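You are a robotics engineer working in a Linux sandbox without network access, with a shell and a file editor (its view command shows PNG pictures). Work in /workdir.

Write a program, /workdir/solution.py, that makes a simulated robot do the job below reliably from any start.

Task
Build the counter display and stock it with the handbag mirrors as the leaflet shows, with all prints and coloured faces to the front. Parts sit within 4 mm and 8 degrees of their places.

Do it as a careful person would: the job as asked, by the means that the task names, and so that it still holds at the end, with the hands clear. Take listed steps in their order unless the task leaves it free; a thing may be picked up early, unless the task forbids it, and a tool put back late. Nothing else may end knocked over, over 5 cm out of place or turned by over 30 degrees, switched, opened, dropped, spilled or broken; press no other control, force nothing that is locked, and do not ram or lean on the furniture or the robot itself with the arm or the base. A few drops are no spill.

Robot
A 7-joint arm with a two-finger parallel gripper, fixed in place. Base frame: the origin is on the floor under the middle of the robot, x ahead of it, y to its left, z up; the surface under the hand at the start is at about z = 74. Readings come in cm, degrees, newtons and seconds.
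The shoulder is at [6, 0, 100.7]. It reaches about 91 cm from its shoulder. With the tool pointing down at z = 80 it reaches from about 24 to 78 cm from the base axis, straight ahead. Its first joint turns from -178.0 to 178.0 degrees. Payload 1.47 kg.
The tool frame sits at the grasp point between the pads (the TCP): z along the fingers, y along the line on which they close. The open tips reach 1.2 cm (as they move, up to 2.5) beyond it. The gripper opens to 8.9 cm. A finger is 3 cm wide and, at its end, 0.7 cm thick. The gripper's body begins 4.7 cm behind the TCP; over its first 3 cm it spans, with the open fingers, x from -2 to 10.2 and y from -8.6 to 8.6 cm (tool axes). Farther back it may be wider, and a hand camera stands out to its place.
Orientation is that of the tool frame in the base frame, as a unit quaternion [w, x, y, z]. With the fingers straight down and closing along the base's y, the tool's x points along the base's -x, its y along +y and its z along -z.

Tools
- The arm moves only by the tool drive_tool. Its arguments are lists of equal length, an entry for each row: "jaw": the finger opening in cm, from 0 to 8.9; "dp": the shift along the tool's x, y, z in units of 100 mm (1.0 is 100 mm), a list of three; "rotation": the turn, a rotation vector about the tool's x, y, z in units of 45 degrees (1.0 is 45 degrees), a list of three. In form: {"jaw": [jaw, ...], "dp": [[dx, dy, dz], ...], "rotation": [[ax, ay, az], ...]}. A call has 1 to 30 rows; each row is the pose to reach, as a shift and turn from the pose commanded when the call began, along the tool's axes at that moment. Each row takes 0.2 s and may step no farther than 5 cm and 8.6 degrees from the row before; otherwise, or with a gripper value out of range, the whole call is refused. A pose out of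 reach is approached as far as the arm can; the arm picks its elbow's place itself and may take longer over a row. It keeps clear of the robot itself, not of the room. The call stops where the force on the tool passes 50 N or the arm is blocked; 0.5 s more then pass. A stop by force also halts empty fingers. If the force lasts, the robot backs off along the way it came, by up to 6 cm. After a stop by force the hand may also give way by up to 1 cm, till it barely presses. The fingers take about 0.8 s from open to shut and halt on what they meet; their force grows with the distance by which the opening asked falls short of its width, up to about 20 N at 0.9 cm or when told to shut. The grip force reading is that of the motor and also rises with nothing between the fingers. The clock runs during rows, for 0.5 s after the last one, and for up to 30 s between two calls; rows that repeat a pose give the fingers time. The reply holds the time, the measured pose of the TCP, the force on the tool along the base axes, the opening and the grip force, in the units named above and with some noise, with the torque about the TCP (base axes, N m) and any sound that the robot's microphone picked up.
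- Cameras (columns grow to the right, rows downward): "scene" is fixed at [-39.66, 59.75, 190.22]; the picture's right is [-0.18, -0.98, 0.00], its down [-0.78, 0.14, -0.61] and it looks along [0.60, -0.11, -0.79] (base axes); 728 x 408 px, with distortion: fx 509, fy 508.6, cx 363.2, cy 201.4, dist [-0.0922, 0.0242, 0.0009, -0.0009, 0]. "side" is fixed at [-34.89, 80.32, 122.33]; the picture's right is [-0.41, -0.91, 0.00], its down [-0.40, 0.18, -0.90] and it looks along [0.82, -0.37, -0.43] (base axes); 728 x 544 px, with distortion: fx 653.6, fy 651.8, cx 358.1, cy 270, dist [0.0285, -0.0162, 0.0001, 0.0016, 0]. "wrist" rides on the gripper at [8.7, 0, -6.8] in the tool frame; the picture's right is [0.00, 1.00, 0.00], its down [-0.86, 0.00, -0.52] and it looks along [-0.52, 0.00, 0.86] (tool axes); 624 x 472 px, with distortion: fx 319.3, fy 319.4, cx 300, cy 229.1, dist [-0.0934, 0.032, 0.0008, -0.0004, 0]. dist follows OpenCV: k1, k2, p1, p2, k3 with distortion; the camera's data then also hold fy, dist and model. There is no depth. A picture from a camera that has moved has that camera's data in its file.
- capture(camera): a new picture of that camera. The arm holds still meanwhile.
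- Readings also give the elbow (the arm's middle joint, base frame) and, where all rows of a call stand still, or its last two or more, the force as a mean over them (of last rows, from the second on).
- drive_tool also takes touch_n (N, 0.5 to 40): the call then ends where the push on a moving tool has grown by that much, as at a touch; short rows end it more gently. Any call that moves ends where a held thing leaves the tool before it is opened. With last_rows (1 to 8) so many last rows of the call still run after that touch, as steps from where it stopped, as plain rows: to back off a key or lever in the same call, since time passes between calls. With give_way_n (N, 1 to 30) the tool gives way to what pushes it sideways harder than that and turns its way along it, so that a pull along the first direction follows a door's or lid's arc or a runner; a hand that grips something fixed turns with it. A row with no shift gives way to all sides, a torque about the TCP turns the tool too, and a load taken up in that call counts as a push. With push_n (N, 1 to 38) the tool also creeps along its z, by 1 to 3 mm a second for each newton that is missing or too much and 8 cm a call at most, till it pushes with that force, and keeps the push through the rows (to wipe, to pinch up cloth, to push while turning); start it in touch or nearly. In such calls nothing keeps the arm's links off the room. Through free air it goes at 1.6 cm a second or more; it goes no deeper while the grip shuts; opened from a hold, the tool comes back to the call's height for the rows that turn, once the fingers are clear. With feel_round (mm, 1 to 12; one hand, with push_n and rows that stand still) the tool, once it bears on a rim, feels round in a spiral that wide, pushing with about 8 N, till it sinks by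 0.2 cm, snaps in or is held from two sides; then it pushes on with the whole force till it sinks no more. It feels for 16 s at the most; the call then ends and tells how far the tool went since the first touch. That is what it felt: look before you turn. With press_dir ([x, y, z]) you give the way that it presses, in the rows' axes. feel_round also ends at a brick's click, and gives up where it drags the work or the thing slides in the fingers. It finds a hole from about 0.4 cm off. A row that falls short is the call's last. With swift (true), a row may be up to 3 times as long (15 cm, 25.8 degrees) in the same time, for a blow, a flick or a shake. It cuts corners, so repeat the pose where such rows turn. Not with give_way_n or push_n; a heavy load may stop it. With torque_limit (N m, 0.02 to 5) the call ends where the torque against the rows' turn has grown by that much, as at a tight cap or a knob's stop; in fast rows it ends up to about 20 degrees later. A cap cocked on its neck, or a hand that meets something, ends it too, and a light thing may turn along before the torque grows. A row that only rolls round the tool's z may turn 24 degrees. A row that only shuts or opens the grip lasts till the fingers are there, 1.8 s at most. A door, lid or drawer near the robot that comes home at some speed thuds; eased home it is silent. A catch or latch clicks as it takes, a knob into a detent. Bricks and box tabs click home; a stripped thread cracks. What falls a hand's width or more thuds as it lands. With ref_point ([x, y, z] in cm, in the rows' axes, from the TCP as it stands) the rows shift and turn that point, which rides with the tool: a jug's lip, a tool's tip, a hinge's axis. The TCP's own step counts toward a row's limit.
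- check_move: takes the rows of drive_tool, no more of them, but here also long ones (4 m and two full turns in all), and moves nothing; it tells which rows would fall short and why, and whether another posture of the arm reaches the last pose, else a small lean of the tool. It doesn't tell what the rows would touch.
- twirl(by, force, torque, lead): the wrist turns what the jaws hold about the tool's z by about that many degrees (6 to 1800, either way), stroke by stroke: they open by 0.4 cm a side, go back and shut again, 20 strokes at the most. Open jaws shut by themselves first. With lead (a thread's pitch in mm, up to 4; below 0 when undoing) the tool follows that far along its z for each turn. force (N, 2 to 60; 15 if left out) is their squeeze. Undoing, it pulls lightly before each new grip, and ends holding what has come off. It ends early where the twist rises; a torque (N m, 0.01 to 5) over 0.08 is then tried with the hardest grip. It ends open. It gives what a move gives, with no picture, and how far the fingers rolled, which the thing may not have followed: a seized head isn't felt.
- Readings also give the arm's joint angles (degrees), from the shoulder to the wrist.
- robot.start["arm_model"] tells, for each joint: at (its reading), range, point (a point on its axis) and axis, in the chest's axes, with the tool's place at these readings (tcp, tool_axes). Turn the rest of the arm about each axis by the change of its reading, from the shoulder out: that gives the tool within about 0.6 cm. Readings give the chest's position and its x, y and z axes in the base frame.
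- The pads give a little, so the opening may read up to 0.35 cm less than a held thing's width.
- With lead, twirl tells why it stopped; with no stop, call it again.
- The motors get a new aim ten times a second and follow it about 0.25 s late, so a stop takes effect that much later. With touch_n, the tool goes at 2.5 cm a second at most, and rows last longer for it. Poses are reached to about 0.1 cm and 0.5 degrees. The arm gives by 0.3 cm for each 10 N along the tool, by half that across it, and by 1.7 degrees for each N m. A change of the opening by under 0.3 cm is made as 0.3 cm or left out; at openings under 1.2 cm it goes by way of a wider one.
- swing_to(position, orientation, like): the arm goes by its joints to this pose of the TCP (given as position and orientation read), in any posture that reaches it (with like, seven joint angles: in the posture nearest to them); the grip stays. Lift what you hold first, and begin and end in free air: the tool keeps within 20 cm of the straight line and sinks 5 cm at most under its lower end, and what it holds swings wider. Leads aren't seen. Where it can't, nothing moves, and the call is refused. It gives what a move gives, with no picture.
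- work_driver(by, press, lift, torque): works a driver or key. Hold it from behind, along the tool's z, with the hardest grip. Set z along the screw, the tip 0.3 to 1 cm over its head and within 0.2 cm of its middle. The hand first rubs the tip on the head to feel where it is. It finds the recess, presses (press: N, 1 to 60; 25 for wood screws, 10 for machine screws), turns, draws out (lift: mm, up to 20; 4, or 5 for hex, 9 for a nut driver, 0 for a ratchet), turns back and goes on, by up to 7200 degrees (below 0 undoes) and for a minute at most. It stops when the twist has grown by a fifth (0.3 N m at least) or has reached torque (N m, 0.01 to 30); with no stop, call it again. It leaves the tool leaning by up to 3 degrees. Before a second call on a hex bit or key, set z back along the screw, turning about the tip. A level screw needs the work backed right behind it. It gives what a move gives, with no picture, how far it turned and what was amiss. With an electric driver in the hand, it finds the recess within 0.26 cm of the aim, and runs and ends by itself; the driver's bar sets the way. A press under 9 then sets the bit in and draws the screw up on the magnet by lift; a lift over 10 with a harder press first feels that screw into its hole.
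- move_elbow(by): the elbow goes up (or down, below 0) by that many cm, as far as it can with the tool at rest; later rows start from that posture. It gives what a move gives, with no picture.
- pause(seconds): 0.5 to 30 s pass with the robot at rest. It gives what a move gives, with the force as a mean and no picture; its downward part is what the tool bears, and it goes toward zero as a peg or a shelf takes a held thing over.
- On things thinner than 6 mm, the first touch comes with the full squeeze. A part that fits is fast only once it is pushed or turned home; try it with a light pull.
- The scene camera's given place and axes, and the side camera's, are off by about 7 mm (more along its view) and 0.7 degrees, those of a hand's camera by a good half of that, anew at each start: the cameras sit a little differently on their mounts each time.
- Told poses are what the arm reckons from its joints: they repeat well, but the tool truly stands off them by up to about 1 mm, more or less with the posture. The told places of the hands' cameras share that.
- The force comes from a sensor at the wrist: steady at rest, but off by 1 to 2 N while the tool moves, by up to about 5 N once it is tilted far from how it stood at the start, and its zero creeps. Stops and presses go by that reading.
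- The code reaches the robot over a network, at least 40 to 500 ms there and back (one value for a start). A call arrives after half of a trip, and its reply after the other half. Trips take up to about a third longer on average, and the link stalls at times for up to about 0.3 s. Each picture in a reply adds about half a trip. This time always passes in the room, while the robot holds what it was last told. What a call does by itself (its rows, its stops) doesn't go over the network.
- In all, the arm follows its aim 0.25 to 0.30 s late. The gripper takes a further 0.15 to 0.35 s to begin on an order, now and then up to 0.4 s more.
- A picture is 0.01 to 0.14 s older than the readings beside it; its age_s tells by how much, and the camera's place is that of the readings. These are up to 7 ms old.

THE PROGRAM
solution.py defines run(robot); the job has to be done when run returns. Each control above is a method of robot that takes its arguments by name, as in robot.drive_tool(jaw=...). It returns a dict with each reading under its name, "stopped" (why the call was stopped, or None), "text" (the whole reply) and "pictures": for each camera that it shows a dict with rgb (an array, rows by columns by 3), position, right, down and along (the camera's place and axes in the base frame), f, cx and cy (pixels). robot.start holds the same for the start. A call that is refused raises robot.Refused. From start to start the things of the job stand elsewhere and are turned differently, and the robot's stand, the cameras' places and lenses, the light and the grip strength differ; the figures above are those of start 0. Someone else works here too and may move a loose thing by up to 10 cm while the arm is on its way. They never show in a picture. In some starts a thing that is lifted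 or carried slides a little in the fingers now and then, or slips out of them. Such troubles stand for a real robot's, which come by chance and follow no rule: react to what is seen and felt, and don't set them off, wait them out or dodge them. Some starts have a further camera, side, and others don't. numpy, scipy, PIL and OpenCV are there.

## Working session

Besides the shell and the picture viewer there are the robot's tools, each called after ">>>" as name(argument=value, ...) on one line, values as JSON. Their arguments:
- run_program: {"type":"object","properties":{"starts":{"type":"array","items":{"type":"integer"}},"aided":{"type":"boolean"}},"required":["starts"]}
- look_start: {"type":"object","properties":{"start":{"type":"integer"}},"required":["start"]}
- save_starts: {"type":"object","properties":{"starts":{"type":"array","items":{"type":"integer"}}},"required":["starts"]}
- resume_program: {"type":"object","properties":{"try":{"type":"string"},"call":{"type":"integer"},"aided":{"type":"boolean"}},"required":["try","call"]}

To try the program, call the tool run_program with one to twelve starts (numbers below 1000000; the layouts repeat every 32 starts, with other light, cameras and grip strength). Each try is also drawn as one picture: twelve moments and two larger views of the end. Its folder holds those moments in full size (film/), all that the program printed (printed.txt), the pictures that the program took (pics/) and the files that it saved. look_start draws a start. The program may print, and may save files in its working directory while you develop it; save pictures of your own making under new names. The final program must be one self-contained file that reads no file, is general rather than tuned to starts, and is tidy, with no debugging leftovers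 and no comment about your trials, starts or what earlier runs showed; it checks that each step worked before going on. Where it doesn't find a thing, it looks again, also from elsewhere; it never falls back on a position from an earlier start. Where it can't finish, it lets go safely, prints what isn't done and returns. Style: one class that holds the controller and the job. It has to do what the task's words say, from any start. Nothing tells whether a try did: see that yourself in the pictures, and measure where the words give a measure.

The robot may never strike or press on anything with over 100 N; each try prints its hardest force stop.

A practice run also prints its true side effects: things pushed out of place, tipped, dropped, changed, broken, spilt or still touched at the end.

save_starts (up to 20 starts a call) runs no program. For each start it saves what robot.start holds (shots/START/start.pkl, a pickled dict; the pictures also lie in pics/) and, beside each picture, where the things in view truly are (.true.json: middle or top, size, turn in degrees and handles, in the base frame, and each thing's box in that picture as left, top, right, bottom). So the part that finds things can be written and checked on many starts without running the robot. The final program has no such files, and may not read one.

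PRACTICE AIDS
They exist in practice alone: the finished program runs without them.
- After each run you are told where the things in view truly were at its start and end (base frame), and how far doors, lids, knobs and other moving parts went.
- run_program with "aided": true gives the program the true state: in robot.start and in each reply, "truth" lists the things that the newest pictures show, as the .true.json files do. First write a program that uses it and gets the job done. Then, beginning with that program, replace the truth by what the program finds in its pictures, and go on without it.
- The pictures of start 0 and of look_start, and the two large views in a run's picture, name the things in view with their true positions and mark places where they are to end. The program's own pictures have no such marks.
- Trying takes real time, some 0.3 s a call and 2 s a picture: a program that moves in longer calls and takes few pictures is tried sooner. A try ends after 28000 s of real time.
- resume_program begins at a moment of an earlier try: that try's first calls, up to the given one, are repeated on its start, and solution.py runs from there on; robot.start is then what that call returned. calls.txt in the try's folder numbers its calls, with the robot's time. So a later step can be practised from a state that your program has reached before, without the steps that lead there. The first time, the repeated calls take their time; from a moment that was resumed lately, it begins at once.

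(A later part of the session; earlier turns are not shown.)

```bash
cd /workdir && sed -n 800,1181p dev/core.py
```

```text
        """Colours, taken against the counter, of those of the points that the view shows."""
        pixels, shown = self.project(view, points)
        shown &= ~hidden(points, self.camera(view)[:3, 3], self.blockers(view, but))
        columns, rows = np.round(pixels[shown]).astype(int).T
        return log_colour(view.linear[rows, columns]) - self.counter

    def read_counter(self, views, centre, reach):
        """Take the commonest near-grey colour on the counter round the centre as the reference for all colours."""
        points = np.c_[centre + self.random.uniform(-reach, reach, (4000, 2)), np.full(4000, self.table)]
        colours = np.vstack([self.colours_at(view, points) for view in views]) + self.counter
        near = (np.abs(colours[:, 1:]) < 0.4).all(1)
        for _ in range(5):
            self.counter = np.median(colours[near], 0)
            near = (np.abs(colours - self.counter) < (0.35, 0.08, 0.08)).all(1)

    def cues(self, thing, rest):
        """For each colour of the thing, as it lies in the given way: points that have it and points that do not."""
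        if thing.kind in ("leaflet", "plan"):
            return [("white", *thing.model.probes)]
        cues = []
        for colour, parts in LOOKS[thing.kind].items():
            boxes = rest @ thing.model.boxes[parts]
            low, high = corners(boxes).min((0, 1)), corners(boxes).max((0, 1))
            points = self.random.uniform(low - (2.5, 2.5, 0), high + (2.5, 2.5, 0), (20000, 3))
            layers = 1 if high[2] - low[2] < 3 or colour == "white" else 4
            points[:, 2] = high[2] - 0.15 - self.random.integers(layers, size=len(points)) * (high[2] - low[2]) / 5
            riders = [rest @ inv(self.pose(thing)) @ self.pose(t) @ t.model.boxes for t in self.family(thing)[1:]]
            if riders:
                points = points[~hidden(points, np.array([0, 0, 500.0]), np.concatenate(riders))]
            beside = within(points, grown(boxes, 2.0)) & ~within(points, grown(boxes, 0.7))
            cues.append((colour, points[within(points, boxes)][:90], points[beside][:90]))
        return cues

    def colour_map(self, views, colour, grid, heights):
        """For each height over the counter, how much of the colour the views show above the grid's points."""
        sums = {z: np.zeros((2, *grid.shape[:2]), np.float32) for z in heights}
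        coarse, index = grid[::4, ::4], np.dstack(np.indices(grid.shape[:2], np.float32)[::-1] / 4)
        for view in views:
            match = likeness(log_colour(view.linear) - self.counter, colour)
            image = np.dstack([match, np.ones(match.shape)]).astype(np.float32)
            for outline in self.project(view, corners(view.tool @ grown(hand_boxes(view.gap)[:10], 0.2)))[0]:
                cv2.fillConvexPoly(image, cv2.convexHull(outline.astype(np.int32)), (0, 0))
            for z, total in sums.items():
                pixels = self.project(view, np.dstack([coarse, np.full(coarse.shape[:2], self.table + z)]))[0]
                pixels = cv2.remap(pixels.astype(np.float32), index, None, cv2.INTER_LINEAR, borderMode=cv2.BORDER_REPLICATE)
                total += np.moveaxis(cv2.remap(image, pixels, None, cv2.INTER_LINEAR), 2, 0)
        return {z: match / (seen + 0.1) for z, (match, seen) in sums.items()}

    def propose(self, thing, views, rest, centre, radius, taken):
        """Poses near the centre, outside the taken boxes, at which the pictures have the thing's colours in its shape."""
        cues = self.cues(thing, rest)
        points = np.vstack([group for cue in cues for group in cue[1:]])
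        margin, size = int(2 * np.linalg.norm(points[:, :2], axis=1).max()) + 2, int(4 * radius)
        span = (np.arange(size + 2 * margin) - margin) / 2 - radius
        grid = np.stack(np.meshgrid(span + centre[0], span + centre[1], indexing="ij"), -1)
        probes = []
        for colour, inside, beside in cues:
            maps = self.colour_map(views, colour, grid, {*inside[:, 2], *beside[:, 2]})
            probes += [(maps[p[2]], sign / len(group) / len(cues)) for sign, group in ((1, inside), (-1, beside)) for p in group]
        best, best_yaw = np.zeros((2, size, size), np.float32)
        for yaw in range(0, 360, 5):
            score = np.zeros((size, size), np.float32)
            cells = np.round(2 * apply(turn("z", yaw), points)[:, :2]).astype(int) + margin
            for (i, j), (layer, weight) in zip(cells, probes):
                score += weight * layer[i:i + size, j:j + size]
            best_yaw[score > best] = yaw
            best = np.maximum(best, score)
        spots, found = grid[margin:-margin, margin:-margin], []
        best[np.abs(np.linalg.norm(spots - self.shoulder[:2], axis=2) - 60) > 42] = 0
        extent = np.maximum(np.abs(cues[0][1][:, :2]).max(0) * 0.6, 2.0)
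        while len(found) < 8 and best.max() > max(0.1, 0.6 * found[0][0] if found else 0):
            peak = np.unravel_index(best.argmax(), best.shape)
            place = frame(*spots[peak], self.table, best_yaw[peak])
            if gap_between(place @ rest @ thing.model.boxes, taken) > 0:
                found.append((best[peak], place @ rest))
            best[(np.abs((spots - spots[peak]) @ place[:2, :2]) < extent).all(2)] = 0
        return found

    def locate(self, thing, views, centre=(35, 8), radius=78):
        """Look for a thing that stands on the counter, away from all that is known; whether it was found."""
        group, options = self.family(thing), []
        others = grown(self.obstacles(group + self.of_kind("sign rack") * (thing.kind == "header"))[:-1], -0.5)
        spread = (1.5 if thing.kind == "step" else 0.6, 0.6, 0.3 if thing.kind == "header" else 0.1, 0.3, 0.3, 2)
        for score, pose in self.propose(thing, views, np.eye(4), centre, radius, others):
            for spin in (0, 180) if thing.kind in ("base", "parts rack", "sign rack") else (0,):
                thing.rel = pose @ turn("z", spin)
                fit = self.fit(group, views, spread)
                options.append((fit.share * min(1, fit.count / 60), score, fit.pose))
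        share, score, thing.rel = max(options, key=lambda o: o[0] + 0.5 * o[1], default=(0, 0, NOWHERE))
        self.report = sorted([(round(o[0], 2), round(float(o[1]), 2)) for o in options])[::-1][:4]
        if share < 0.4:
            thing.rel = NOWHERE
        return share >= 0.4

    def calibrate(self, overview):
        """Measure the base, the counter's height and the hand camera's place from pictures all round the base."""
        middle = apply(self.pose(self.base), [0, 0, DECK])
        views = [self.look_at(middle, heading(middle - self.shoulder) + swing, pitch, 26)
                 for swing, pitch in ((-110, 60), (-170, 55), (100, 80), (30, 55))]
        views = [view for view in views if view is not None] + overview
        self.base.rel = self.fit([self.base], views, (0.4, 0.4, 0.3, 0.1, 0.1, 1), calibrate=True).pose
        fit = max((self.fit([self.base], views, (0.05, 0.05, 0.05, 0.1, 0.1, 0.2), start=self.base.rel @ turn("z", spin))
                   for spin in (0, 180)), key=lambda f: f.share)
        self.base.rel = fit.pose
        fit = self.fit([self.base], views, (0.1, 0.1, 0.2, 0.1, 0.1, 0.3), calibrate=True)
        if fit.share < 0.6:
            raise Trouble("the base cannot be measured")
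        self.base.rel, self.table = fit.pose, fit.pose[2, 3]

    def read_front(self, part, views):
        """Turn the part's model the way it faces and give a mirror its colour; whether the views show that."""
        for spin in (0, 180):
            pose = self.pose(part) @ turn("z", spin)
            facing = [v for v in views if unit(self.camera(v)[:3, 3] - pose[:3, 3]) @ pose[:3, 1] < -0.2]
            colours = np.vstack([self.colours_at(v, apply(pose, FRONTS[part.kind]), [part]) for v in facing] + [np.zeros((0, 3))])
            if len(colours) < 12:
                continue
            tint = colours[:, 1:].mean(0)
            kinds = (*MIRRORS, "mirror") if part.kind in MIRRORS else (part.kind, "blank")
            kind = min(kinds, key=lambda k: np.linalg.norm((tint - TINTS[k]) * (2, 1)))
            if kind == "mirror":
                continue
            if kind == "blank":
                spin += 180
            else:
                part.kind, part.model = kind, MODELS[kind]
            part.rel = part.rel @ turn("z", spin)
            return True
        return False

    def read_fronts(self, parts):
        """Look at the parts from either side till it is clear which way each of them faces."""
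        target = np.mean([apply(self.pose(part), [0, 0, 2.5]) for part in parts], 0)
        normal = self.pose(parts[0])[:3, 1]
        azimuth = heading(normal * np.sign(normal @ (target - self.shoulder)))
        views = []
        for spin, pitch in ((0, 55), (180, 55), (30, 45), (150, 65)):
            view = self.look_at(target, azimuth + spin, pitch, 26)
            if view is not None:
                self.refresh(self.root(parts[0]), view)
                views.append(view)
                parts = [part for part in parts if not self.read_front(part, views)]
            if not parts:
                return
        raise Trouble(f"the front of a {parts[0].kind} is not to be seen")

    def survey(self):
        """Find everything that the job needs, and the cards that stand in the way."""
        self.glide(frame(z=10) @ self.aim)
        views = self.overview(range(-55, 96, 30))
        self.read_counter(views, np.array([55, 5]), 25)
        for kind in ("base", "leaflet", "plan", "parts rack", "mirror rack", "sign rack", "step", "step", "step", "header"):
            thing = self.add(kind, NOWHERE)
            for part, rel in CONTENTS.get(kind, ()):
                self.add(part, rel, thing)
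            if not self.locate(thing, views):
                raise Trouble(f"no {kind}")
            if kind == "base":
                self.base = thing
                thing.rel = self.fit([thing], views, (0.5, 0.5, 0.05, 0.1, 0.1, 1), calibrate=True).pose
                self.read_counter(views, thing.rel[:2, 3] + 4 * unit(thing.rel[:2, 3]), 20)
        self.calibrate(views)
        for thing in self.things:
            if thing.on is None and thing is not self.base:
                thing.rel = self.fit(self.family(thing), views, (0.3, 0.3, 0.1, 0.2, 0.2, 0.7)).pose
        header, rack = self.of_kind("header")[0], self.of_kind("sign rack")[0]
        if apart(self.pose(header), self.pose(rack) @ HEADER_SLOT)[0] < 1.2:
            header.on, header.rel = rack, HEADER_SLOT
        for parts in (self.of_kind("ticket"), [header], self.of_kind(*MIRRORS)):
            self.read_fronts(parts)

    # ------------------------------------------------------------ keeping track

    def refresh(self, thing, view):
        """Update the place of a thing that stands on the counter, with all that it carries."""
        group = self.family(thing)
        fit = self.fit(group, [view], (0.25, 0.25, 0.06, 0.15, 0.15, 1.0))
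        if fit.share < 0.5:
            raise Trouble(f"the {thing.kind} is not where it was", thing)
        thing.rel = fit.pose

    def relocate(self, thing):
        """Look for a thing that is no longer where it was: first close by, then all over the counter."""
        centre = self.pose(thing)[:3, 3]
        azimuth = heading(centre - self.shoulder)
        views = self.overview((azimuth - 15, azimuth + 15))
        if not self.locate(thing, views, centre[:2], 14):
            raise Trouble(f"the {thing.kind} is not to be found")
        if thing.kind == "header":
            self.read_fronts([thing])

    def refine(self, thing, view):
        """Update the place of a part within the play of its seat; the share of its edges that are found."""
        fit = self.fit(self.family(thing), [view], (0.08, 0.08, 0.03, 0.4, 0.4, 0.6))
        if fit.share > 0.45:
            self.put(thing, fit.pose, thing.on)
        return fit.share

    def check_hold(self, part, view):
        """Measure how the part lies in the fingers."""
        fit = self.fit([part], [view], (0.02, 0.08, 0.015, 0.4, 0.2, 0.5), self.grip.pinch, self.hold)
        slid = self.fit([part], [view], (0.5, 0.1, 0.5, 0.7, 6, 1.0), self.grip.pinch, self.hold)
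        d = untwist(inv(self.grip.pinch) @ slid.pose @ inv(self.hold) @ self.grip.pinch)
        ray = unit((self.grip.pinch - MOUNT)[:3, 3])
        self.note(f"across {np.cross(ray, d[:3])[1]:.2f} along {ray @ d[:3]:.2f} turn {d[4] / DEG:.1f} gain {slid.share - fit.share:.2f}")
        if slid.share > fit.share + 0.15 and abs(np.cross(ray, d[:3])[1]) > 0.15:
            fit = slid
        part.rel = fit.pose

    # ------------------------------------------------------------ planning a grasp

    def seat_pose(self, seat):
        """Where the part is to stand, from the present places of the things that carry it."""
        poses = [self.pose(host.part) @ rel for host, rel in seat.hosts]
        if len(poses) == 1:
            return poses[0]
        left, right = (p[:3, 3] for p in poses)
        return frame(*(left + right) / 2, heading(right - left))

    def station_cost(self, tool, part, grip, opening, obstacles):
        """How hard it is to stand at this pose, to come and go along the fingers, and to lift the part."""
        back = tool @ frame(z=-STANDOFF)
        lifted = frame(z=DEPTH[part.kind] + 1.5) @ tool
        room = min(self.clearance(between(tool, back, [0, 0.3, 0.6, 1]), obstacles, opening, []),
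                   self.clearance([lifted], obstacles, grip.width, []))
        joints = self.posture(tool) if room > 0.02 else None
        if joints is None or any(self.inverse(pose, joints) is None for pose in (back, lifted)):
            return np.inf
        if self.link_clearance([joints], obstacles) < 0.5:
            return np.inf
        return 0.5 * self.strain(joints) + 0.25 / (room + 0.05) + 2 * max(0, 0.5 - room)

    def stances(self, part):
        """Poses in which a part can be gripped, with the extra opening and cost; a header may be tipped."""
        pose = self.pose(part)
        yield pose, 0.0, 0.0
        if part.kind == "header" and part.on is None and pose[2, 2] > 0.9:
            for tip in (-26, -18, -10, 10, 18, 26):
                foot = frame(y=-0.6 * np.sign(tip))
                yield pose @ foot @ turn("x", tip) @ inv(foot), 0.17 * abs(tip), 1 + 0.05 * abs(tip)

    def choose(self, parts, targets):
        """The best part, grip and target among those that the arm can carry out; or None."""
        options = []
        for part in parts:
            for (pose, extra, cost), grip in product(self.stances(part), GRIPS[part.kind]):
                pick = pose @ grip.tool
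                for target in targets if pick[2, 2] < -0.6 else ():
                    down = -(target[2, :3] @ grip.tool[:3, 2])
                    if down > 0.6:
                        options.append(SimpleNamespace(
                            part=part, stance=inv(self.pose(part)) @ pose, grip=grip, pick=pick, target=target,
                            opening=grip.opening + extra, cost=cost + grip.cost + 5 * (2 - down + pick[2, 2])))
        best, known = None, {}
        for option in sorted(options, key=lambda o: o.cost):
            if best and option.cost + 0.15 > best.cost:
                break
            part, grip = option.part, option.grip
            if min(gap_between(grip.tool @ hand_boxes(gap), part.model.solid) for gap in (grip.width + 0.3, grip.opening)) < 0.05:
                continue
            entry = apply(option.target, [[0, 0, DEPTH[part.kind] + 0.3]])
            eye = (option.target @ grip.tool @ MOUNT)[:3, 3]
            option.cost += 1.0 * (part.kind == "post" and hidden(entry, eye, self.obstacles([part]))[0])
            for tool, opening in ((option.pick, option.opening), (option.target @ grip.tool, grip.opening)):
                key = (tool.round(1) + 0.0).tobytes(), opening
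                if option.cost < np.inf and key not in known:
                    known[key] = self.station_cost(tool, part, grip, opening, self.obstacles([part]))
                option.cost += known.get(key, 0)
            if option.cost < (best.cost if best else np.inf):
                best = option
        return best

    # ------------------------------------------------------------ taking and placing

    def plan_for(self, seat):
        parts = [t for t in self.things if t.kind == seat.kind and not t.placed]
        targets = [self.seat_pose(seat) @ turn("z", a) for a in SYMMETRY.get(seat.kind, [0])]
        plan = self.choose(parts, targets)
        if plan is None:
            raise Trouble(f"no way to take a {seat.kind}")
        plan.spin = inv(self.seat_pose(seat)) @ plan.target
        return plan

    def pick(self, plan):
        """Take the part as planned and lift it out."""
        part, grip = plan.part, plan.grip

        def aim():
            view = self.snap()
            self.refresh(self.root(part), view)
            if part.on is not None and self.refine(part, view) < 0.35:
                raise Trouble(f"the {part.kind} is not in its place")
            return self.pose(part) @ plan.stance @ grip.tool

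        self.set_jaw(plan.opening)
        self.travel(plan.pick @ frame(z=-STANDOFF))
        goal = aim()
        self.glide(goal @ frame(z=-STANDOFF + 2))
        if not self.glide(goal, 0.5, touch_n=6):
            self.glide(goal @ frame(z=-STANDOFF))
            raise Trouble(f"the fingers met something beside the {part.kind}")
        self.glide(aim(), 1.0)
        self.set_jaw(0)
        if abs(self.gap - grip.width) > 0.4:
            self.let_go(plan.opening)
            raise Trouble(f"the fingers missed the {part.kind}")
        offset = untwist(inv(self.tool @ grip.pinch) @ self.pose(part) @ plan.stance @ grip.tool @ grip.pinch)
        part.on, part.rel = self.hand, grip.pinch @ twist(offset * [1, 0, 1, 0, 1, 0]) @ inv(grip.tool @ grip.pinch)
        self.grip, self.hold = grip, part.rel
        if not self.glide(frame(z=DEPTH[part.kind] + 1.5) @ self.aim, 0.6):
            raise Trouble(f"the {part.kind} did not come up ({self.stopped})")
        self.check_hold(part, self.snap())

    def let_go(self, opening):
        self.set_jaw(opening)
        self.glide(self.aim @ frame(z=-STANDOFF), 1.5)

    def insert(self, part, seat, spin):
        """Carry the part over its seat and lower it till it stands."""
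        depth = DEPTH[part.kind]

        def above(height):
            return self.seat_pose(seat) @ frame(z=height) @ spin @ inv(part.rel)

        def look():
            view = self.snap()
            self.refresh(self.base, view)
            for host, _ in seat.hosts:
                if host.part is not self.base:
                    self.refine(host.part, view)
            self.check_hold(part, view)

        self.travel(above(depth + 5))
        look()
        self.glide(above(depth + 3.5))
        self.glide(above(depth + 0.7), 1.0)
        for offset in SEARCH:
            look()
            if apart(self.tool, above(depth + 0.7))[1] > 0.45:
                self.glide(above(depth + 0.7), 1.0)
            across = self.tool[:3, 1]
            miss = (self.seat_pose(seat) - self.pose(part))[:3, 3] + offset[0] * np.cross([0, 0, 1], across) + offset[1] * across
            home = frame(*miss + (self.tool - self.aim)[:3, 3]) @ self.aim
            self.glide(frame(z=depth + 0.4) @ home, 1.0)
            self.glide(frame(z=-0.5) @ home, 0.1, touch_n=5)
            short = (inv(self.seat_pose(seat)) @ self.pose(part))[2, 3]
            if short < 0.45:
                return
            self.glide(above(depth + 0.7), 0.5)
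        raise Trouble(f"the {part.kind} does not go in")

    def install(self, seat):
        plan = self.plan_for(seat)
        part = plan.part
        self.pick(plan)
        self.insert(part, seat, plan.spin)
        self.put(part, self.seat_pose(seat), seat.hosts[0][0].part if len(seat.hosts) == 1 else self.base)
        self.let_go(plan.grip.opening)
        view = self.snap()
        self.refresh(self.base, view)
        self.refine(part, view)
        seat.part, part.placed = part, True

    def list_seats(self):
        """The leaflet's steps in their order: each part's name and kind, and where it stands on what."""
        seats = []

        def add(name, kind, *hosts):
            seats.append(SimpleNamespace(name=name, kind=kind, hosts=hosts, part=None))
            return seats[-1]

        base, hands = SimpleNamespace(part=self.base), (("left", -1), ("right", 1))
        sides = [add(f"{name} side", "side", (base, frame(11.2 * s, 0, DECK + 0.1))) for name, s in hands]
        steps = {level: add(f"{level} step", "step", *[(side, frame(0, y, z)) for side in sides])
                 for level, (y, z) in zip(("bottom", "middle", "top"), LEDGES)}
        posts = [add(f"{name} post", "post", (base, frame(8.5 * s, 8, DECK - DEPTH["post"]))) for name, s in hands]
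        add("price ticket", "ticket", (base, frame(0, -8.2, DECK - DEPTH["ticket"])))
        add("header sign", "header", *[(post, frame(z=16.3)) for post in posts])
        for level, colours in ROWS.items():
            for colour, x in zip(colours, (-6.7, 0, 6.7)):
                add(f"{colour} mirror of the {level} row", colour, (steps[level], frame(x, 0, 0.6)))
        return seats
```

```bash
cd /workdir && cat dev/hooks.py dev/exp6.py dev/build.sh dev/lg.py dev/vs.py dev/mv.py dev/mock.py
```

```text
# ======== development hooks
import pickle, time, os
np.set_printoptions(precision=3, suppress=True, linewidth=170)
def p6(T):
    d = untwist(T); return np.round(np.r_[d[:3], d[3:] / DEG], 2).tolist()
MID = {'side': 3.85, 'step': 0.9, 'post': 9.65, 'ticket': 1.6, 'header': 2.75}
class Dev(DisplayBuilder):
    nv = 0
    def take_reply(self, r):
        self.last = r
        extra = [l for l in r['text'].split('\n') if l.split(':')[0] not in r or 'sound' in l.split(':')[0] or 'heard' in l]
        if extra or r['stopped']: print('   reply t', r['t'], (r['stopped'] or '')[:70], extra)
        return super().take_reply(r)
    def glide(self, goal, pace=3.0, **o):
        r = super().glide(goal, pace, **o)
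        if 'touch_n' in o and getattr(self, 'verbose', 1): print('     glide', pace, o, 'err', p6(frame(*(self.tool[:3,3]-goal[:3,3])) @ twist(np.r_[0,0,0,untwist(self.tool @ inv(goal))[3:]])), 'F', self.force)
        return r
    def choose(self, parts, targets):
        t0 = time.time(); p = super().choose(parts, targets)
        if p: print(f" plan {p.part.kind} cost {p.cost:.2f} grip {p6(p.grip.tool @ p.grip.pinch)[:3]} look {np.round(p.grip.tool[:3,0],2)} z {np.round(p.grip.tool[:3,2],2)} open {p.opening} {time.time()-t0:.1f}s")
        return p
    def set_jaw(self, o):
        super().set_jaw(o)
        if o == 0: print('     shut', self.gap, self.last['grip_force'], self.force)
    def insert(self, part, seat, spin):
        super().insert(part, seat, spin); print('     seated', p6(inv(self.seat_pose(seat) @ spin) @ self.pose(part)))
    def snap(self, camera='wrist'):
        rep = self.robot.capture(camera=camera)
        v = self.view_from(rep['pictures'][camera], camera == 'wrist'); self.hand.rel = v.tool; v.n = self.nv; self.nv += 1
        T = rep.get('truth'); T = v.truth = T if T is None or isinstance(T, list) else T['things']
        if T and self.riders(self.hand):
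            p = self.riders(self.hand)[0]; c = apply(self.pose(p), [0, 0, MID.get(p.kind, 3.0)])
            t = min(T, key=lambda t: np.linalg.norm(c - t['centre']))
            print(f"     TRUTH v{v.n} {t['name']} off(tool axes) {np.round((t['centre'] - c) @ self.tool[:3, :3], 2)} dz {t['centre'][2] - c[2]:.2f} tilt {t['tilt']} vs {np.arccos(min(1, self.pose(p)[2, 2])) / DEG:.0f} yaw {(t['yaw'] - heading(self.pose(p)[:, 0]) + 90) % 180 - 90:.0f} gap {self.gap}")
        os.makedirs('v', exist_ok=True)
        ix = lambda t: None if t is None else -1 if t is self.hand else [i for i, u in enumerate(self.things) if u is t][0]
        pickle.dump(dict(view={k: x for k, x in vars(v).items() if k not in ('linear', 'maps')}, mount=self.mount_error, table=self.table, t=self.last['t'],
                         things=[(t.kind, t.rel, ix(t.on), t.placed) for t in self.things]), open(f'v/{v.n:03d}.pkl', 'wb'))
        return v
    def fit(self, group, views, spread, axes=None, start=None, calibrate=False):
        t0 = time.time(); th = group[0]
        before = start if start is not None else th.rel if th.on is self.hand else self.pose(th)
        r = super().fit(group, views, spread, axes, start, calibrate)
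        ax = before if axes is None else axes
        if getattr(self, 'quiet', 0): return r
        print(f"   fit {th.kind}{'*' if th.on is self.hand else ''}+{len(group)-1} v{[getattr(v,'n',-1) for v in views]} share {r.share:.2f} n {r.count} d {p6(inv(ax) @ r.pose @ inv(before) @ ax)} sd {np.round(np.sqrt(np.diag(r.doubt))/[1,1,1,DEG,DEG,DEG],2).tolist()} {time.time()-t0:.1f}s")
        return r
    def note(self, *a): print('     note', *a)
    def stats(self, part, spin, c):
        print('     stats', part.kind, spin, len(c), np.round(c.mean(0), 2), np.round(c.std(0), 2), [round(float(likeness(c, n).mean()), 2) for n in MIRRORS])
    def locate(self, thing, views, *a, **k):
        self.quiet = 1; t0 = time.time(); r = super().locate(thing, views, *a, **k); self.quiet = 0
        print('  locate', thing.kind, r, p6(thing.rel), self.report, f'{time.time()-t0:.1f}s'); return r
    def from_truth(self):
        import sys; sys.path.insert(0, '/workdir/tmp')
        T = self.robot.start['truth']
        T = T if isinstance(T, list) else T['things']
        g = lambda n: [t for t in T if t['name'] == n]
        P = lambda t, z=None: frame(t['centre'][0], t['centre'][1], t['foot_top_z'][0] if z is None else z, t['yaw'])
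        self.base = self.add('base', P(g('display base')[0]))
        for t in g('slotted step'): self.add('step', P(t))
        s = sorted(g('stepped side'), key=lambda t: t['centre'][1])[0]
        r = self.add('parts rack', P(s, 74) @ frame(-7))
        for x in (7, 2): self.add('side', frame(x, 0, 2.6), r)
        for x, y in ((-3.5, -1), (-6.7, 3.8)): self.add('post', frame(x, y, .6), r)
        r = self.add('sign rack', P(g('price ticket')[0], 74) @ frame(0, 2.5)); self.add('ticket', frame(0, -2.5, .9), r)
        self.add('header', P(g('header sign')[0]))
        M = g('handbag mirror'); c = np.mean([t['centre'] for t in M], 0)
        r = self.add('mirror rack', frame(c[0], c[1], 74, M[0]['yaw']) @ frame(3.75))
        for k, y in (('yellow', -4.2), ('blue', 0), ('pink', 4.2)):
            for x in (7.5, 0, -7.5): self.add(k, frame(x, y, .6), r)

import builtins as _b, sys as _s
_log = open('log.txt', 'w')
def print(*a):
    _b.print(*a, file=_log, flush=True)
    if str(a[0]).startswith('!'): _b.print(*a)
def run(robot):
    b = Dev(robot)
    try:
        b.survey()
        print('mount', p6(b.mount_error), 'table', round(b.table, 2))
        for seat in b.list_seats():
            for k in range(3):
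                print('==', seat.name, b.last['t'])
                try:
                    b.install(seat); break
                except Trouble as e:
                    print('! trouble', seat.name, e, b.last['t'])
                    if b.riders(b.hand) or not e.lost:
                        print('! at', p6(b.tool)[:3], 'gap', b.gap); b.snap(); b.snap('scene'); b.robot.pause(seconds=2)
                        b.set_jaw(8); b.things = [t for t in b.things if t.on is not b.hand]; a = heading(b.tool[:3, 3] - b.shoulder); b.glide(frame(z=5) @ b.aim); b.overview((a - 15, a + 15), 40); return
                    b.glide(frame(z=5) @ b.aim); b.relocate(e.lost)
        print('! done')
    except Trouble as e: print('! trouble', e)
#!/bin/bash
cd /workdir
if [ -n "$1" ]; then cat dev/core.py dev/hooks.py dev/$1.py > solution.py; else cp dev/core.py solution.py; fi
python3 -m py_compile solution.py && wc -l solution.py; date
"""per seat: tries, truth offsets"""
import sys,re,glob,numpy as np
for f in sorted(glob.glob(f'/workdir/runs/{int(sys.argv[1]):03d}_start{sys.argv[2] if len(sys.argv)>2 else "*"}/log.txt')):
    o=f.split('/')[-2]+': '; big=[]
    for blk in open(f).read().split('\n== ')[1:]:
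        name=blk.split('\n')[0]; n=blk.count("glide 0.1 {")
        o+=''.join(w[0] for w in name.split()[:2] if w[0].isalpha())+str(n)+' '
        T=[np.array(m.split(),float) for m in re.findall(r'off\(tool axes\) \[(.*?)\]',blk)]
        if len(T)>1 and np.ptp(T,axis=0).max()>0.22: big.append((name,np.round(T,1).tolist()[:5]))
    print(o)
    for b in big: print('    ',*b)
"""contact sheet of a run's saved views: vs.py RUN "[ids]" [cols] [scale] [overlay]"""
import sys, glob, pickle, numpy as np, cv2
sys.path.insert(0,'/workdir/dev'); sys.path.insert(0,'/workdir/tmp')
import core as C
from core import *
from types import SimpleNamespace as NS
class R:
    start=pickle.load(open('/workdir/shots/16/start.pkl','rb'))
def rundir(r):
    r=str(r).split('_'); return sorted(glob.glob(f'/workdir/runs/{int(r[0]):03d}_start'+(r[1] if len(r)>1 else '*')))[0]
def load(r,n,b=None):
    d=pickle.load(open(f'{rundir(r)}/v/{n:03d}.pkl','rb'))
    b=b or DisplayBuilder(R); v=NS(**d['view']); v.maps=None
    v.linear=cv2.GaussianBlur((v.rgb.astype(np.float32)/255)**2.2,(0,0),0.65)
    b.mount_error=d['mount']; b.table=d['table']; b.hand.rel=v.tool; b.things=[]; b.gap=v.gap
    for k,rel,on,pl in d['things']: b.add(k,rel).placed=pl
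    for t,(k,rel,on,pl) in zip(b.things,d['things']): t.on=None if on is None else b.hand if on==-1 else b.things[on]
    return b,v
def draw(b,v,sc=1,things=None,crop=None):
    im=v.rgb; x0=y0=0
    if crop is not None: x0,y0,x1,y1=crop; im=im[y0:y1,x0:x1]
    im=cv2.resize(im,None,fx=sc,fy=sc,interpolation=cv2.INTER_CUBIC if sc>1 else cv2.INTER_AREA)
    for t in (b.things if things is None else things):
        P=b.pose(t); s=b.outline(v,moved(P,t.model.edges),np.concatenate([P@grown(t.model.boxes,-.015),b.blockers(v,[t])]))
        for p in s.pixels: cv2.circle(im,tuple((((p-[x0,y0]+.5)*sc-.5)*16).astype(int).tolist()),12 if sc>1.5 else 6,(0,255,0),-1,cv2.LINE_AA,4)
    return im
def sheet(ims,cols,path='/workdir/tmp/a.png'):
    h=max(i.shape[0] for i in ims); w=max(i.shape[1] for i in ims)
    S=np.zeros((h*((len(ims)+cols-1)//cols),w*cols,3),np.uint8)
    for k,i in enumerate(ims): S[k//cols*h:k//cols*h+i.shape[0],k%cols*w:k%cols*w+i.shape[1]]=i
    cv2.imwrite(path,S[...,::-1])
if __name__=='__main__':
    a=sys.argv; ids=list(eval(a[2])); cols=int(a[3]) if len(a)>3 else 3; sc=float(a[4]) if len(a)>4 else 1; ov=int(a[5]) if len(a)>5 else 0
    crop=eval(a[6]) if len(a)>6 else None
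    ims=[]
    for n in ids:
        b,v=load(a[1],n); im=draw(b,v,sc,None if ov else [],crop); im=np.ascontiguousarray(im)
        cv2.putText(im,str(n),(5,18),0,.6,(255,0,0),2); ims.append(im)
    sheet(ims,cols)
def ortho(b,v,P,x0,x1,y0,y1,res=60,grid=True):
    """plane z=0 of P"""
    X,Y=np.meshgrid(np.arange(x0,x1,1/res),np.arange(y1,y0,-1/res))
    px,ok=b.project(v,apply(P,np.stack([X,Y,0*X],-1)))
    im=cv2.remap(v.rgb,px.astype(np.float32),None,cv2.INTER_CUBIC); im[~ok]=0
    im=(255*(im/255.)**.7).astype(np.uint8)
    if grid:
        for x in np.arange(np.ceil(x0*2)/2,x1,.5):
            for y in np.arange(np.ceil(y0*2)/2,y1,.5): cv2.circle(im,(int(round((x-x0)*res)),int(round((y1-y)*res))),2 if x%1==0 and y%1==0 else 1,(0,255,0) if x*y else (255,0,0),-1)
    return im
"""mv.py "[(run,view),...]" cols scale overlay"""
from vs import *
a=sys.argv; ims=[]
for r,n in eval(a[1]):
    b,v=load(r,n); im=np.ascontiguousarray(draw(b,v,float(a[3]),None if int(a[4]) else []))
    cv2.putText(im,f'{r}:{n}',(5,18),0,.6,(255,0,0),2); ims.append(im)
sheet(ims,int(a[2]))
"""kinematic stand-in for the robot: moves exactly, pictures are the start's"""
import pickle, sys, numpy as np
sys.path.insert(0,'/workdir/tmp'); sys.path.insert(0,'/workdir/dev')
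import core as C
from core import *
from tab import truth
class Mock:
    class Refused(Exception): pass
    def __init__(s,n):
        s.start=pickle.load(open(f'/workdir/shots/{n}/start.pkl','rb')); s.start['truth']=truth(n)
        s.k=C.DisplayBuilder(s); s.q=s.k.joints.copy(); s.T=s.k.forward(s.q)[0]; s.gap=8.9; s.t=0; s.width=0
    def reply(s):
        x,y,z,w=Rotation.from_matrix(s.T[:3,:3]).as_quat()
        return {'t':round(s.t,1),'text':'t: 0','stopped':None,'position':s.T[:3,3].tolist(),'orientation':[w,x,y,z],'joint angles':(s.q/DEG).tolist(),'finger_gap':s.gap,'ft_force':[0,0,0],'moment':[0,0,0],'grip_force':0}
    def drive_tool(s,jaw,dp,rotation,**k):
        assert len(jaw)<=30; O=s.T
        for d,r in zip(dp,rotation):
            T=O@twist(np.r_[np.array(d)*10,np.array(r)*45*DEG]); a,b=apart(s.T,T); assert a<5 and b<8.6,(a,b); s.T=T; s.t+=.2
        q=s.k.inverse(s.T,s.q)
        if q is None: print('   MOCK: unreachable',s.T[:3,3])
        else: s.q=q
        s.gap=max(jaw[-1],s.width if jaw[-1]==0 else 0); s.t+=.7; return s.reply()
    def swing_to(s,position,orientation,like):
        w,x,y,z=orientation; s.T=twist(np.r_[position,Rotation.from_quat([x,y,z,w]).as_rotvec()]); q=np.array(like)*DEG; s.t+=1+np.abs(q-s.q).max()/.5; s.q=q; return s.reply()
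    def capture(s,camera):
        p=dict(s.start['pictures'][camera])
        if camera=='wrist':
            c=s.T@MOUNT; p.update(position=c[:3,3],right=c[:3,0],down=c[:3,1],along=c[:3,2])
        return {'pictures':{camera:p}}
```

```bash
cd /workdir
python3 dev/lg.py 17 | cut -c1-260; tail -25 runs/017_start33/log.txt | cut -c1-230; tail -22 runs/017_start51/log.txt | cut -c1-230
```

```text
017_start32: ls1 rs1 bs1 ms1 ts1 lp1 rp1 pt1 hs1 pm1 ym1 bm1 bm1 pm1 ym1 ym1 bm1 pm1 
     middle step 176.8 [[-0.2, -0.0, 0.1], [-0.1, 0.2, 0.2], [-0.1, 0.2, 0.1]]
     price ticket 328.3 [[0.2, -0.0, 0.1], [-0.1, 0.1, 0.1], [-0.2, 0.1, 0.0]]
     header sign 366.6 [[0.2, 0.0, 0.1], [0.0, 0.1, 0.1], [-0.0, 0.2, 0.1]]
     pink mirror of the top row 419.7 [[0.1, 0.1, -0.0], [-0.2, -0.1, 0.0], [-0.2, -0.0, 0.1]]
     yellow mirror of the top row 460.9 [[0.1, 0.0, 0.1], [-0.1, -0.1, 0.1], [-0.2, -0.1, 0.1]]
     blue mirror of the top row 500.6 [[0.0, 0.1, 0.0], [-0.2, -0.0, 0.1], [-0.3, -0.1, 0.1]]
     blue mirror of the middle row 540.3 [[0.1, 0.1, 0.0], [-0.1, -0.0, 0.0], [-0.2, -0.1, 0.0]]
     pink mirror of the middle row 579.8 [[0.1, 0.1, 0.0], [-0.1, -0.1, 0.0], [-0.2, -0.1, 0.0]]
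     yellow mirror of the middle row 620.0 [[0.2, 0.0, 0.0], [-0.1, -0.0, 0.0], [-0.1, -0.1, -0.0]]
     yellow mirror of the bottom row 660.5 [[-9.0, -14.3, -3.9], [-4.3, -0.0, 3.3], [-4.3, -0.1, -1.0]]
     blue mirror of the bottom row 700.5 [[-4.6, -14.4, -4.1], [-4.3, -0.0, 3.2], [-4.4, 0.0, -1.0]]
     pink mirror of the bottom row 739.6 [[-0.2, -14.3, -4.2], [-4.3, -0.1, 3.3], [-4.4, -0.1, -1.0]]
017_start33: ls1 rs1 bs0 
017_start36: ls1 rs1 bs1 ms5 ts1 lp1 rp1 pt1 hs1 pm1 ym1 bm1 bm1 pm0 pm0 pm0 ym1 ym1 bm1 pm15 
     right post 306.2 [[-0.0, 0.1, 0.0], [0.0, -0.1, 0.0], [0.0, -0.2, 0.0]]
     blue mirror of the top row 511.7 [[0.1, 0.0, -0.0], [0.0, 0.1, 0.0], [0.0, -0.0, 0.3]]
     yellow mirror of the middle row 649.0 [[0.2, 0.1, 0.6], [-0.0, 0.1, 0.4], [-0.0, 0.1, 0.2]]
     yellow mirror of the bottom row 689.0 [[-8.4, 7.6, 2.8], [-4.2, 0.2, 3.2], [-4.2, 0.1, -1.0]]
     blue mirror of the bottom row 728.3 [[-4.2, 7.6, 2.6], [-4.1, 0.2, 5.9], [-4.2, 0.3, 1.6]]
     pink mirror of the bottom row 765.6 [[0.0, 0.1, -0.0], [0.1, -0.0, 1.0], [-0.2, 0.0, 0.4], [-0.2, 0.0, 0.4], [-0.2, 0.0, 0.4]]
017_start40: ls1 rs1 bs1 ms1 ts1 lp1 rp1 pt1 hs1 pm1 ym1 bm1 bm1 pm1 ym1 ym1 bm1 pm1 
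     yellow mirror of the top row 445.7 [[0.3, 7.4, 2.8], [-3.7, -0.1, 0.1], [-0.0, 0.0, 4.7]]
     pink mirror of the middle row 579.6 [[0.1, 7.5, 2.7], [-4.1, 0.1, 5.9], [-4.1, 0.2, 1.6]]
     blue mirror of the bottom row 711.6 [[-4.1, 7.4, 2.7], [-4.1, 0.0, 5.9], [-4.1, 0.1, 1.6]]
017_start41: ls1 rs1 bs1 ms1 ts1 lp1 rp1 pt1 hs1 pm1 ym1 bm1 bm1 pm0 
     yellow mirror of the top row 463.1 [[-0.0, 0.0, -0.0], [-0.0, -0.0, 0.7], [-0.3, 0.0, 0.4]]
     pink mirror of the middle row 606.9 [[-0.0, -0.0, -0.0], [2.6, -0.1, 13.4], [2.6, -0.1, 13.4]]
017_start42: ls1 rs1 bs1 ms1 ts1 lp1 rp1 pt1 hs1 pm1 ym1 bm1 bm1 pm1 ym1 ym1 bm1 pm1 
     yellow mirror of the bottom row 837.0 [[-1.7, -11.0, 0.2], [-4.4, -0.1, 3.2], [-4.3, -0.1, -1.1]]
     blue mirror of the bottom row 891.0 [[2.5, -11.0, 0.2], [-4.3, -0.0, 3.2], [-4.2, -0.0, -1.1]]
     pink mirror of the bottom row 946.3 [[6.8, -11.0, 0.2], [-4.3, -0.1, 3.1], [-4.3, -0.0, -1.1]]
017_start50: 
017_start51: ls1 rs1 bs0 
017_start56: ls1 rs1 bs1 ms1 ts1 lp1 rp1 pt1 hs1 pm1 ym1 bm1 bm1 pm1 ym1 ym1 bm1 pm1 
     pink mirror of the top row 414.2 [[0.4, 7.7, 2.8], [-3.7, -6.8, 0.7], [-2.9, 1.7, 5.8]]
     yellow mirror of the top row 457.0 [[0.0, 7.6, 2.8], [-3.8, -0.0, -0.0], [-0.1, -0.2, 4.6]]
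     blue mirror of the bottom row 716.9 [[-4.4, 7.6, 2.8], [-4.2, -0.1, 3.1], [-4.2, -0.0, -1.0]]
017_start58: ls1 rs1 bs1 ms1 ts1 lp1 rp1 pt1 hs1 pm1 ym1 bm1 bm1 pm1 ym1 ym1 bm1 pm1 
     yellow mirror of the bottom row 644.8 [[-2.9, -18.0, 0.1], [-4.2, 0.1, 3.1], [-4.2, 0.2, -1.2]]
     blue mirror of the bottom row 681.0 [[-10.8, -11.0, 3.4], [-4.0, 0.1, 3.2], [-4.1, 0.1, -1.2]]
     pink mirror of the bottom row 715.6 [[-6.4, -11.0, 3.4], [-4.1, 0.2, 3.2], [-4.1, 0.2, -1.2]]
017_start60: ls1 rs1 bs1 ms1 ts1 lp1 rp1 pt1 hs1 pm1 ym1 bm15 
     bottom step 166.8 [[-0.0, 0.1, 0.1], [0.1, -0.1, 0.5], [0.1, -0.0, 0.1]]
     header sign 435.1 [[0.0, -0.0, -0.2], [-0.0, -0.1, -0.5], [-0.0, 0.1, -0.2]]
     blue mirror of the top row 571.0 [[-0.1, 0.0, -0.0], [-0.0, 0.0, 0.9], [-0.3, 0.0, 0.4], [-0.1, 0.1, 0.2], [-0.2, 0.0, 0.2]]
017_start61: ls1 rs1 bs1 ms4 ts4 lp1 rp1 pt1 hs1 pm1 ym1 bm1 bm1 pm1 ym1 ym1 bm1 pm1 
     blue mirror of the middle row 573.5 [[-0.0, 7.5, 2.9], [-4.2, 0.0, 3.3], [-4.1, -0.0, -1.0]]
     pink mirror of the middle row 611.8 [[0.2, 0.0, 0.0], [0.1, 0.0, 0.3], [0.0, 0.0, 0.1]]
     yellow mirror of the middle row 646.3 [[0.1, 7.5, 2.8], [-4.0, -0.0, 3.3], [-4.1, -0.1, -1.0]]
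     pink mirror of the bottom row 753.9 [[-15.6, -11.3, 0.4], [-8.2, -0.0, 0.3], [-0.0, 6.7, 2.0]]
   fit side*+0 v[21] share 0.63 n 176 d [-0.02, -0.01, -0.01, -0.15, 0.09, 0.05] sd [0.01, 0.01, 0.01, 0.08, 0.12, 0.1] 0.0s
   fit side*+0 v[21] share 0.68 n 171 d [-0.06, -0.0, 0.03, -0.18, 0.97, 0.31] sd [0.03, 0.01, 0.02, 0.1, 0.17, 0.13] 0.4s
     note across -0.02 along 0.06 turn 1.0 gain 0.05
     TRUTH v22 stepped side off(tool axes) [-0.14 -0.04 -0.09] dz 0.11 tilt 0 vs 0 yaw -0 gap 4.2
   fit base+1 v[22] share 0.91 n 268 d [-0.01, 0.02, 0.03, -0.01, 0.03, 0.08] sd [0.01, 0.01, 0.01, 0.08, 0.07, 0.05] 0.3s
   fit side*+0 v[22] share 0.64 n 175 d [-0.02, -0.01, -0.01, -0.23, -0.01, -0.01] sd [0.01, 0.01, 0.01, 0.08, 0.11, 0.09] 0.0s
   fit side*+0 v[22] share 0.64 n 175 d [-0.02, -0.02, -0.01, -0.24, 0.01, -0.02] sd [0.02, 0.01, 0.02, 0.1, 0.17, 0.11] 0.1s
     note across -0.02 along 0.00 turn 0.0 gain -0.00
     TRUTH v23 stepped side off(tool axes) [-0.09 -0.08 -0.08] dz 0.09 tilt 0 vs 0 yaw -0 gap 4.2
   fit base+1 v[23] share 0.86 n 320 d [-0.02, 0.01, 0.0, -0.02, 0.06, -0.02] sd [0.02, 0.01, 0.01, 0.08, 0.06, 0.06] 0.2s
   fit side*+0 v[23] share 0.63 n 175 d [-0.02, -0.01, -0.01, -0.23, -0.01, -0.01] sd [0.01, 0.01, 0.01, 0.07, 0.11, 0.09] 0.0s
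   fit side*+0 v[23] share 0.63 n 176 d [-0.03, -0.01, -0.01, -0.24, 0.08, -0.04] sd [0.02, 0.01, 0.02, 0.08, 0.17, 0.1] 0.1s
     note across -0.03 along 0.02 turn 0.1 gain 0.00
   reply t 145.6 stopped in row 21: the force on the tool changed by as much as was ask []
     glide 0.1 {'touch_n': 5} err [-0.02, 0.0, 0.5, -0.09, -0.22, -0.15] F [ 0.1 -0.3  0.4]
     seated [-0.01, 0.01, 0.0, -0.19, -0.19, -0.13]
   fit base+2 v[24] share 0.87 n 564 d [0.0, 0.01, -0.01, -0.11, -0.03, 0.06] sd [0.02, 0.01, 0.02, 0.06, 0.06, 0.04] 0.4s
   fit side+0 v[24] share 0.86 n 185 d [0.02, 0.01, -0.0, 0.05, -0.24, -0.27] sd [0.02, 0.01, 0.02, 0.11, 0.17, 0.14] 0.0s
== bottom step 148.8
 plan step cost 0.50 grip [0.0, 0.0, 1.0] look [-1.  0. -0.] z [ 0.  0. -1.] open 5.2 0.8s
   fit step+0 v[25] share 0.89 n 206 d [-0.04, 0.02, -0.01, 0.0, 0.03, -0.02] sd [0.01, 0.01, 0.02, 0.15, 0.1, 0.03] 0.5s
   reply t 159.4 stopped in row 11: the force on the tool changed by as much as was ask []
     glide 0.5 {'touch_n': 6} err [0.1, -0.01, 1.24, 0.18, -0.15, 0.17] F [-0.5 -0.6  1.5]
! trouble bottom step the fingers met something beside the step 160.8
! at [50.24, 9.81, 83.8] gap 5.08
     TRUTH v22 stepped side off(tool axes) [-0.04 -0.07 -0.15] dz 0.15 tilt 0 vs 0 yaw 0 gap 4.19
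   fit base+1 v[22] share 0.90 n 261 d [-0.06, 0.01, -0.02, 0.03, 0.02, -0.05] sd [0.01, 0.01, 0.01, 0.09, 0.07, 0.05] 0.6s
   fit side*+0 v[22] share 0.64 n 175 d [-0.01, 0.03, 0.01, -0.02, -0.1, 0.14] sd [0.01, 0.01, 0.01, 0.08, 0.11, 0.09] 0.1s
   fit side*+0 v[22] share 0.65 n 175 d [-0.06, 0.03, 0.04, -0.11, 0.17, 0.03] sd [0.02, 0.01, 0.02, 0.09, 0.15, 0.09] 0.1s
     note across -0.01 along 0.07 turn 0.2 gain 0.01
     TRUTH v23 stepped side off(tool axes) [ 0.01 -0.05 -0.1 ] dz 0.10 tilt 0 vs 0 yaw 0 gap 4.19
   fit base+1 v[23] share 0.86 n 323 d [-0.01, -0.02, 0.02, -0.05, 0.0, -0.01] sd [0.01, 0.01, 0.01, 0.08, 0.05, 0.06] 0.7s
   fit side*+0 v[23] share 0.67 n 175 d [-0.02, 0.04, 0.01, 0.04, -0.06, 0.19] sd [0.01, 0.01, 0.01, 0.07, 0.11, 0.08] 0.4s
   fit side*+0 v[23] share 0.69 n 175 d [-0.06, 0.03, 0.04, -0.02, 0.2, 0.12] sd [0.02, 0.01, 0.02, 0.08, 0.15, 0.09] 0.3s
     note across -0.01 along 0.07 turn 0.2 gain 0.01
   reply t 158.7 stopped in row 20: the force on the tool changed by as much as was ask []
     glide 0.1 {'touch_n': 5} err [0.05, -0.01, 0.48, -0.08, -0.05, -0.05] F [-0.2  0.2  0.9]
     seated [0.04, 0.01, -0.01, 0.07, -0.13, -0.11]
   fit base+2 v[24] share 0.87 n 561 d [0.03, 0.02, -0.01, 0.11, 0.02, -0.07] sd [0.02, 0.01, 0.02, 0.06, 0.05, 0.04] 0.4s
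   fit side+0 v[24] share 0.89 n 180 d [-0.0, -0.04, -0.03, -0.27, -0.1, 0.21] sd [0.02, 0.01, 0.02, 0.1, 0.24, 0.17] 0.2s
== bottom step 162.4
 plan step cost 0.41 grip [0.0, 0.0, 1.0] look [-1.  0. -0.] z [ 0.  0. -1.] open 5.2 1.2s
   fit step+0 v[25] share 0.95 n 194 d [-0.04, 0.02, -0.12, -0.0, 0.14, -0.03] sd [0.02, 0.01, 0.03, 0.15, 0.1, 0.03] 0.5s
   reply t 173.4 stopped in row 10: the force on the tool changed by as much as was ask []
     glide 0.5 {'touch_n': 6} err [0.05, 0.01, 1.16, -0.01, -0.08, 0.16] F [-0.4 -0.6  1.7]
! trouble bottom step the fingers met something beside the step 175.0
! at [47.93, 11.37, 83.86] gap 5.08
```

```bash
cd /workdir/dev && ls ../runs/017_start33/v | tail -6 && python3 mv.py "[('17_33',25),('17_33',26),('17_51',25),('17_51',26)]" 2 1 1
```

```text
024.pkl
025.pkl
026.pkl
027.pkl
028.pkl
029.pkl
```

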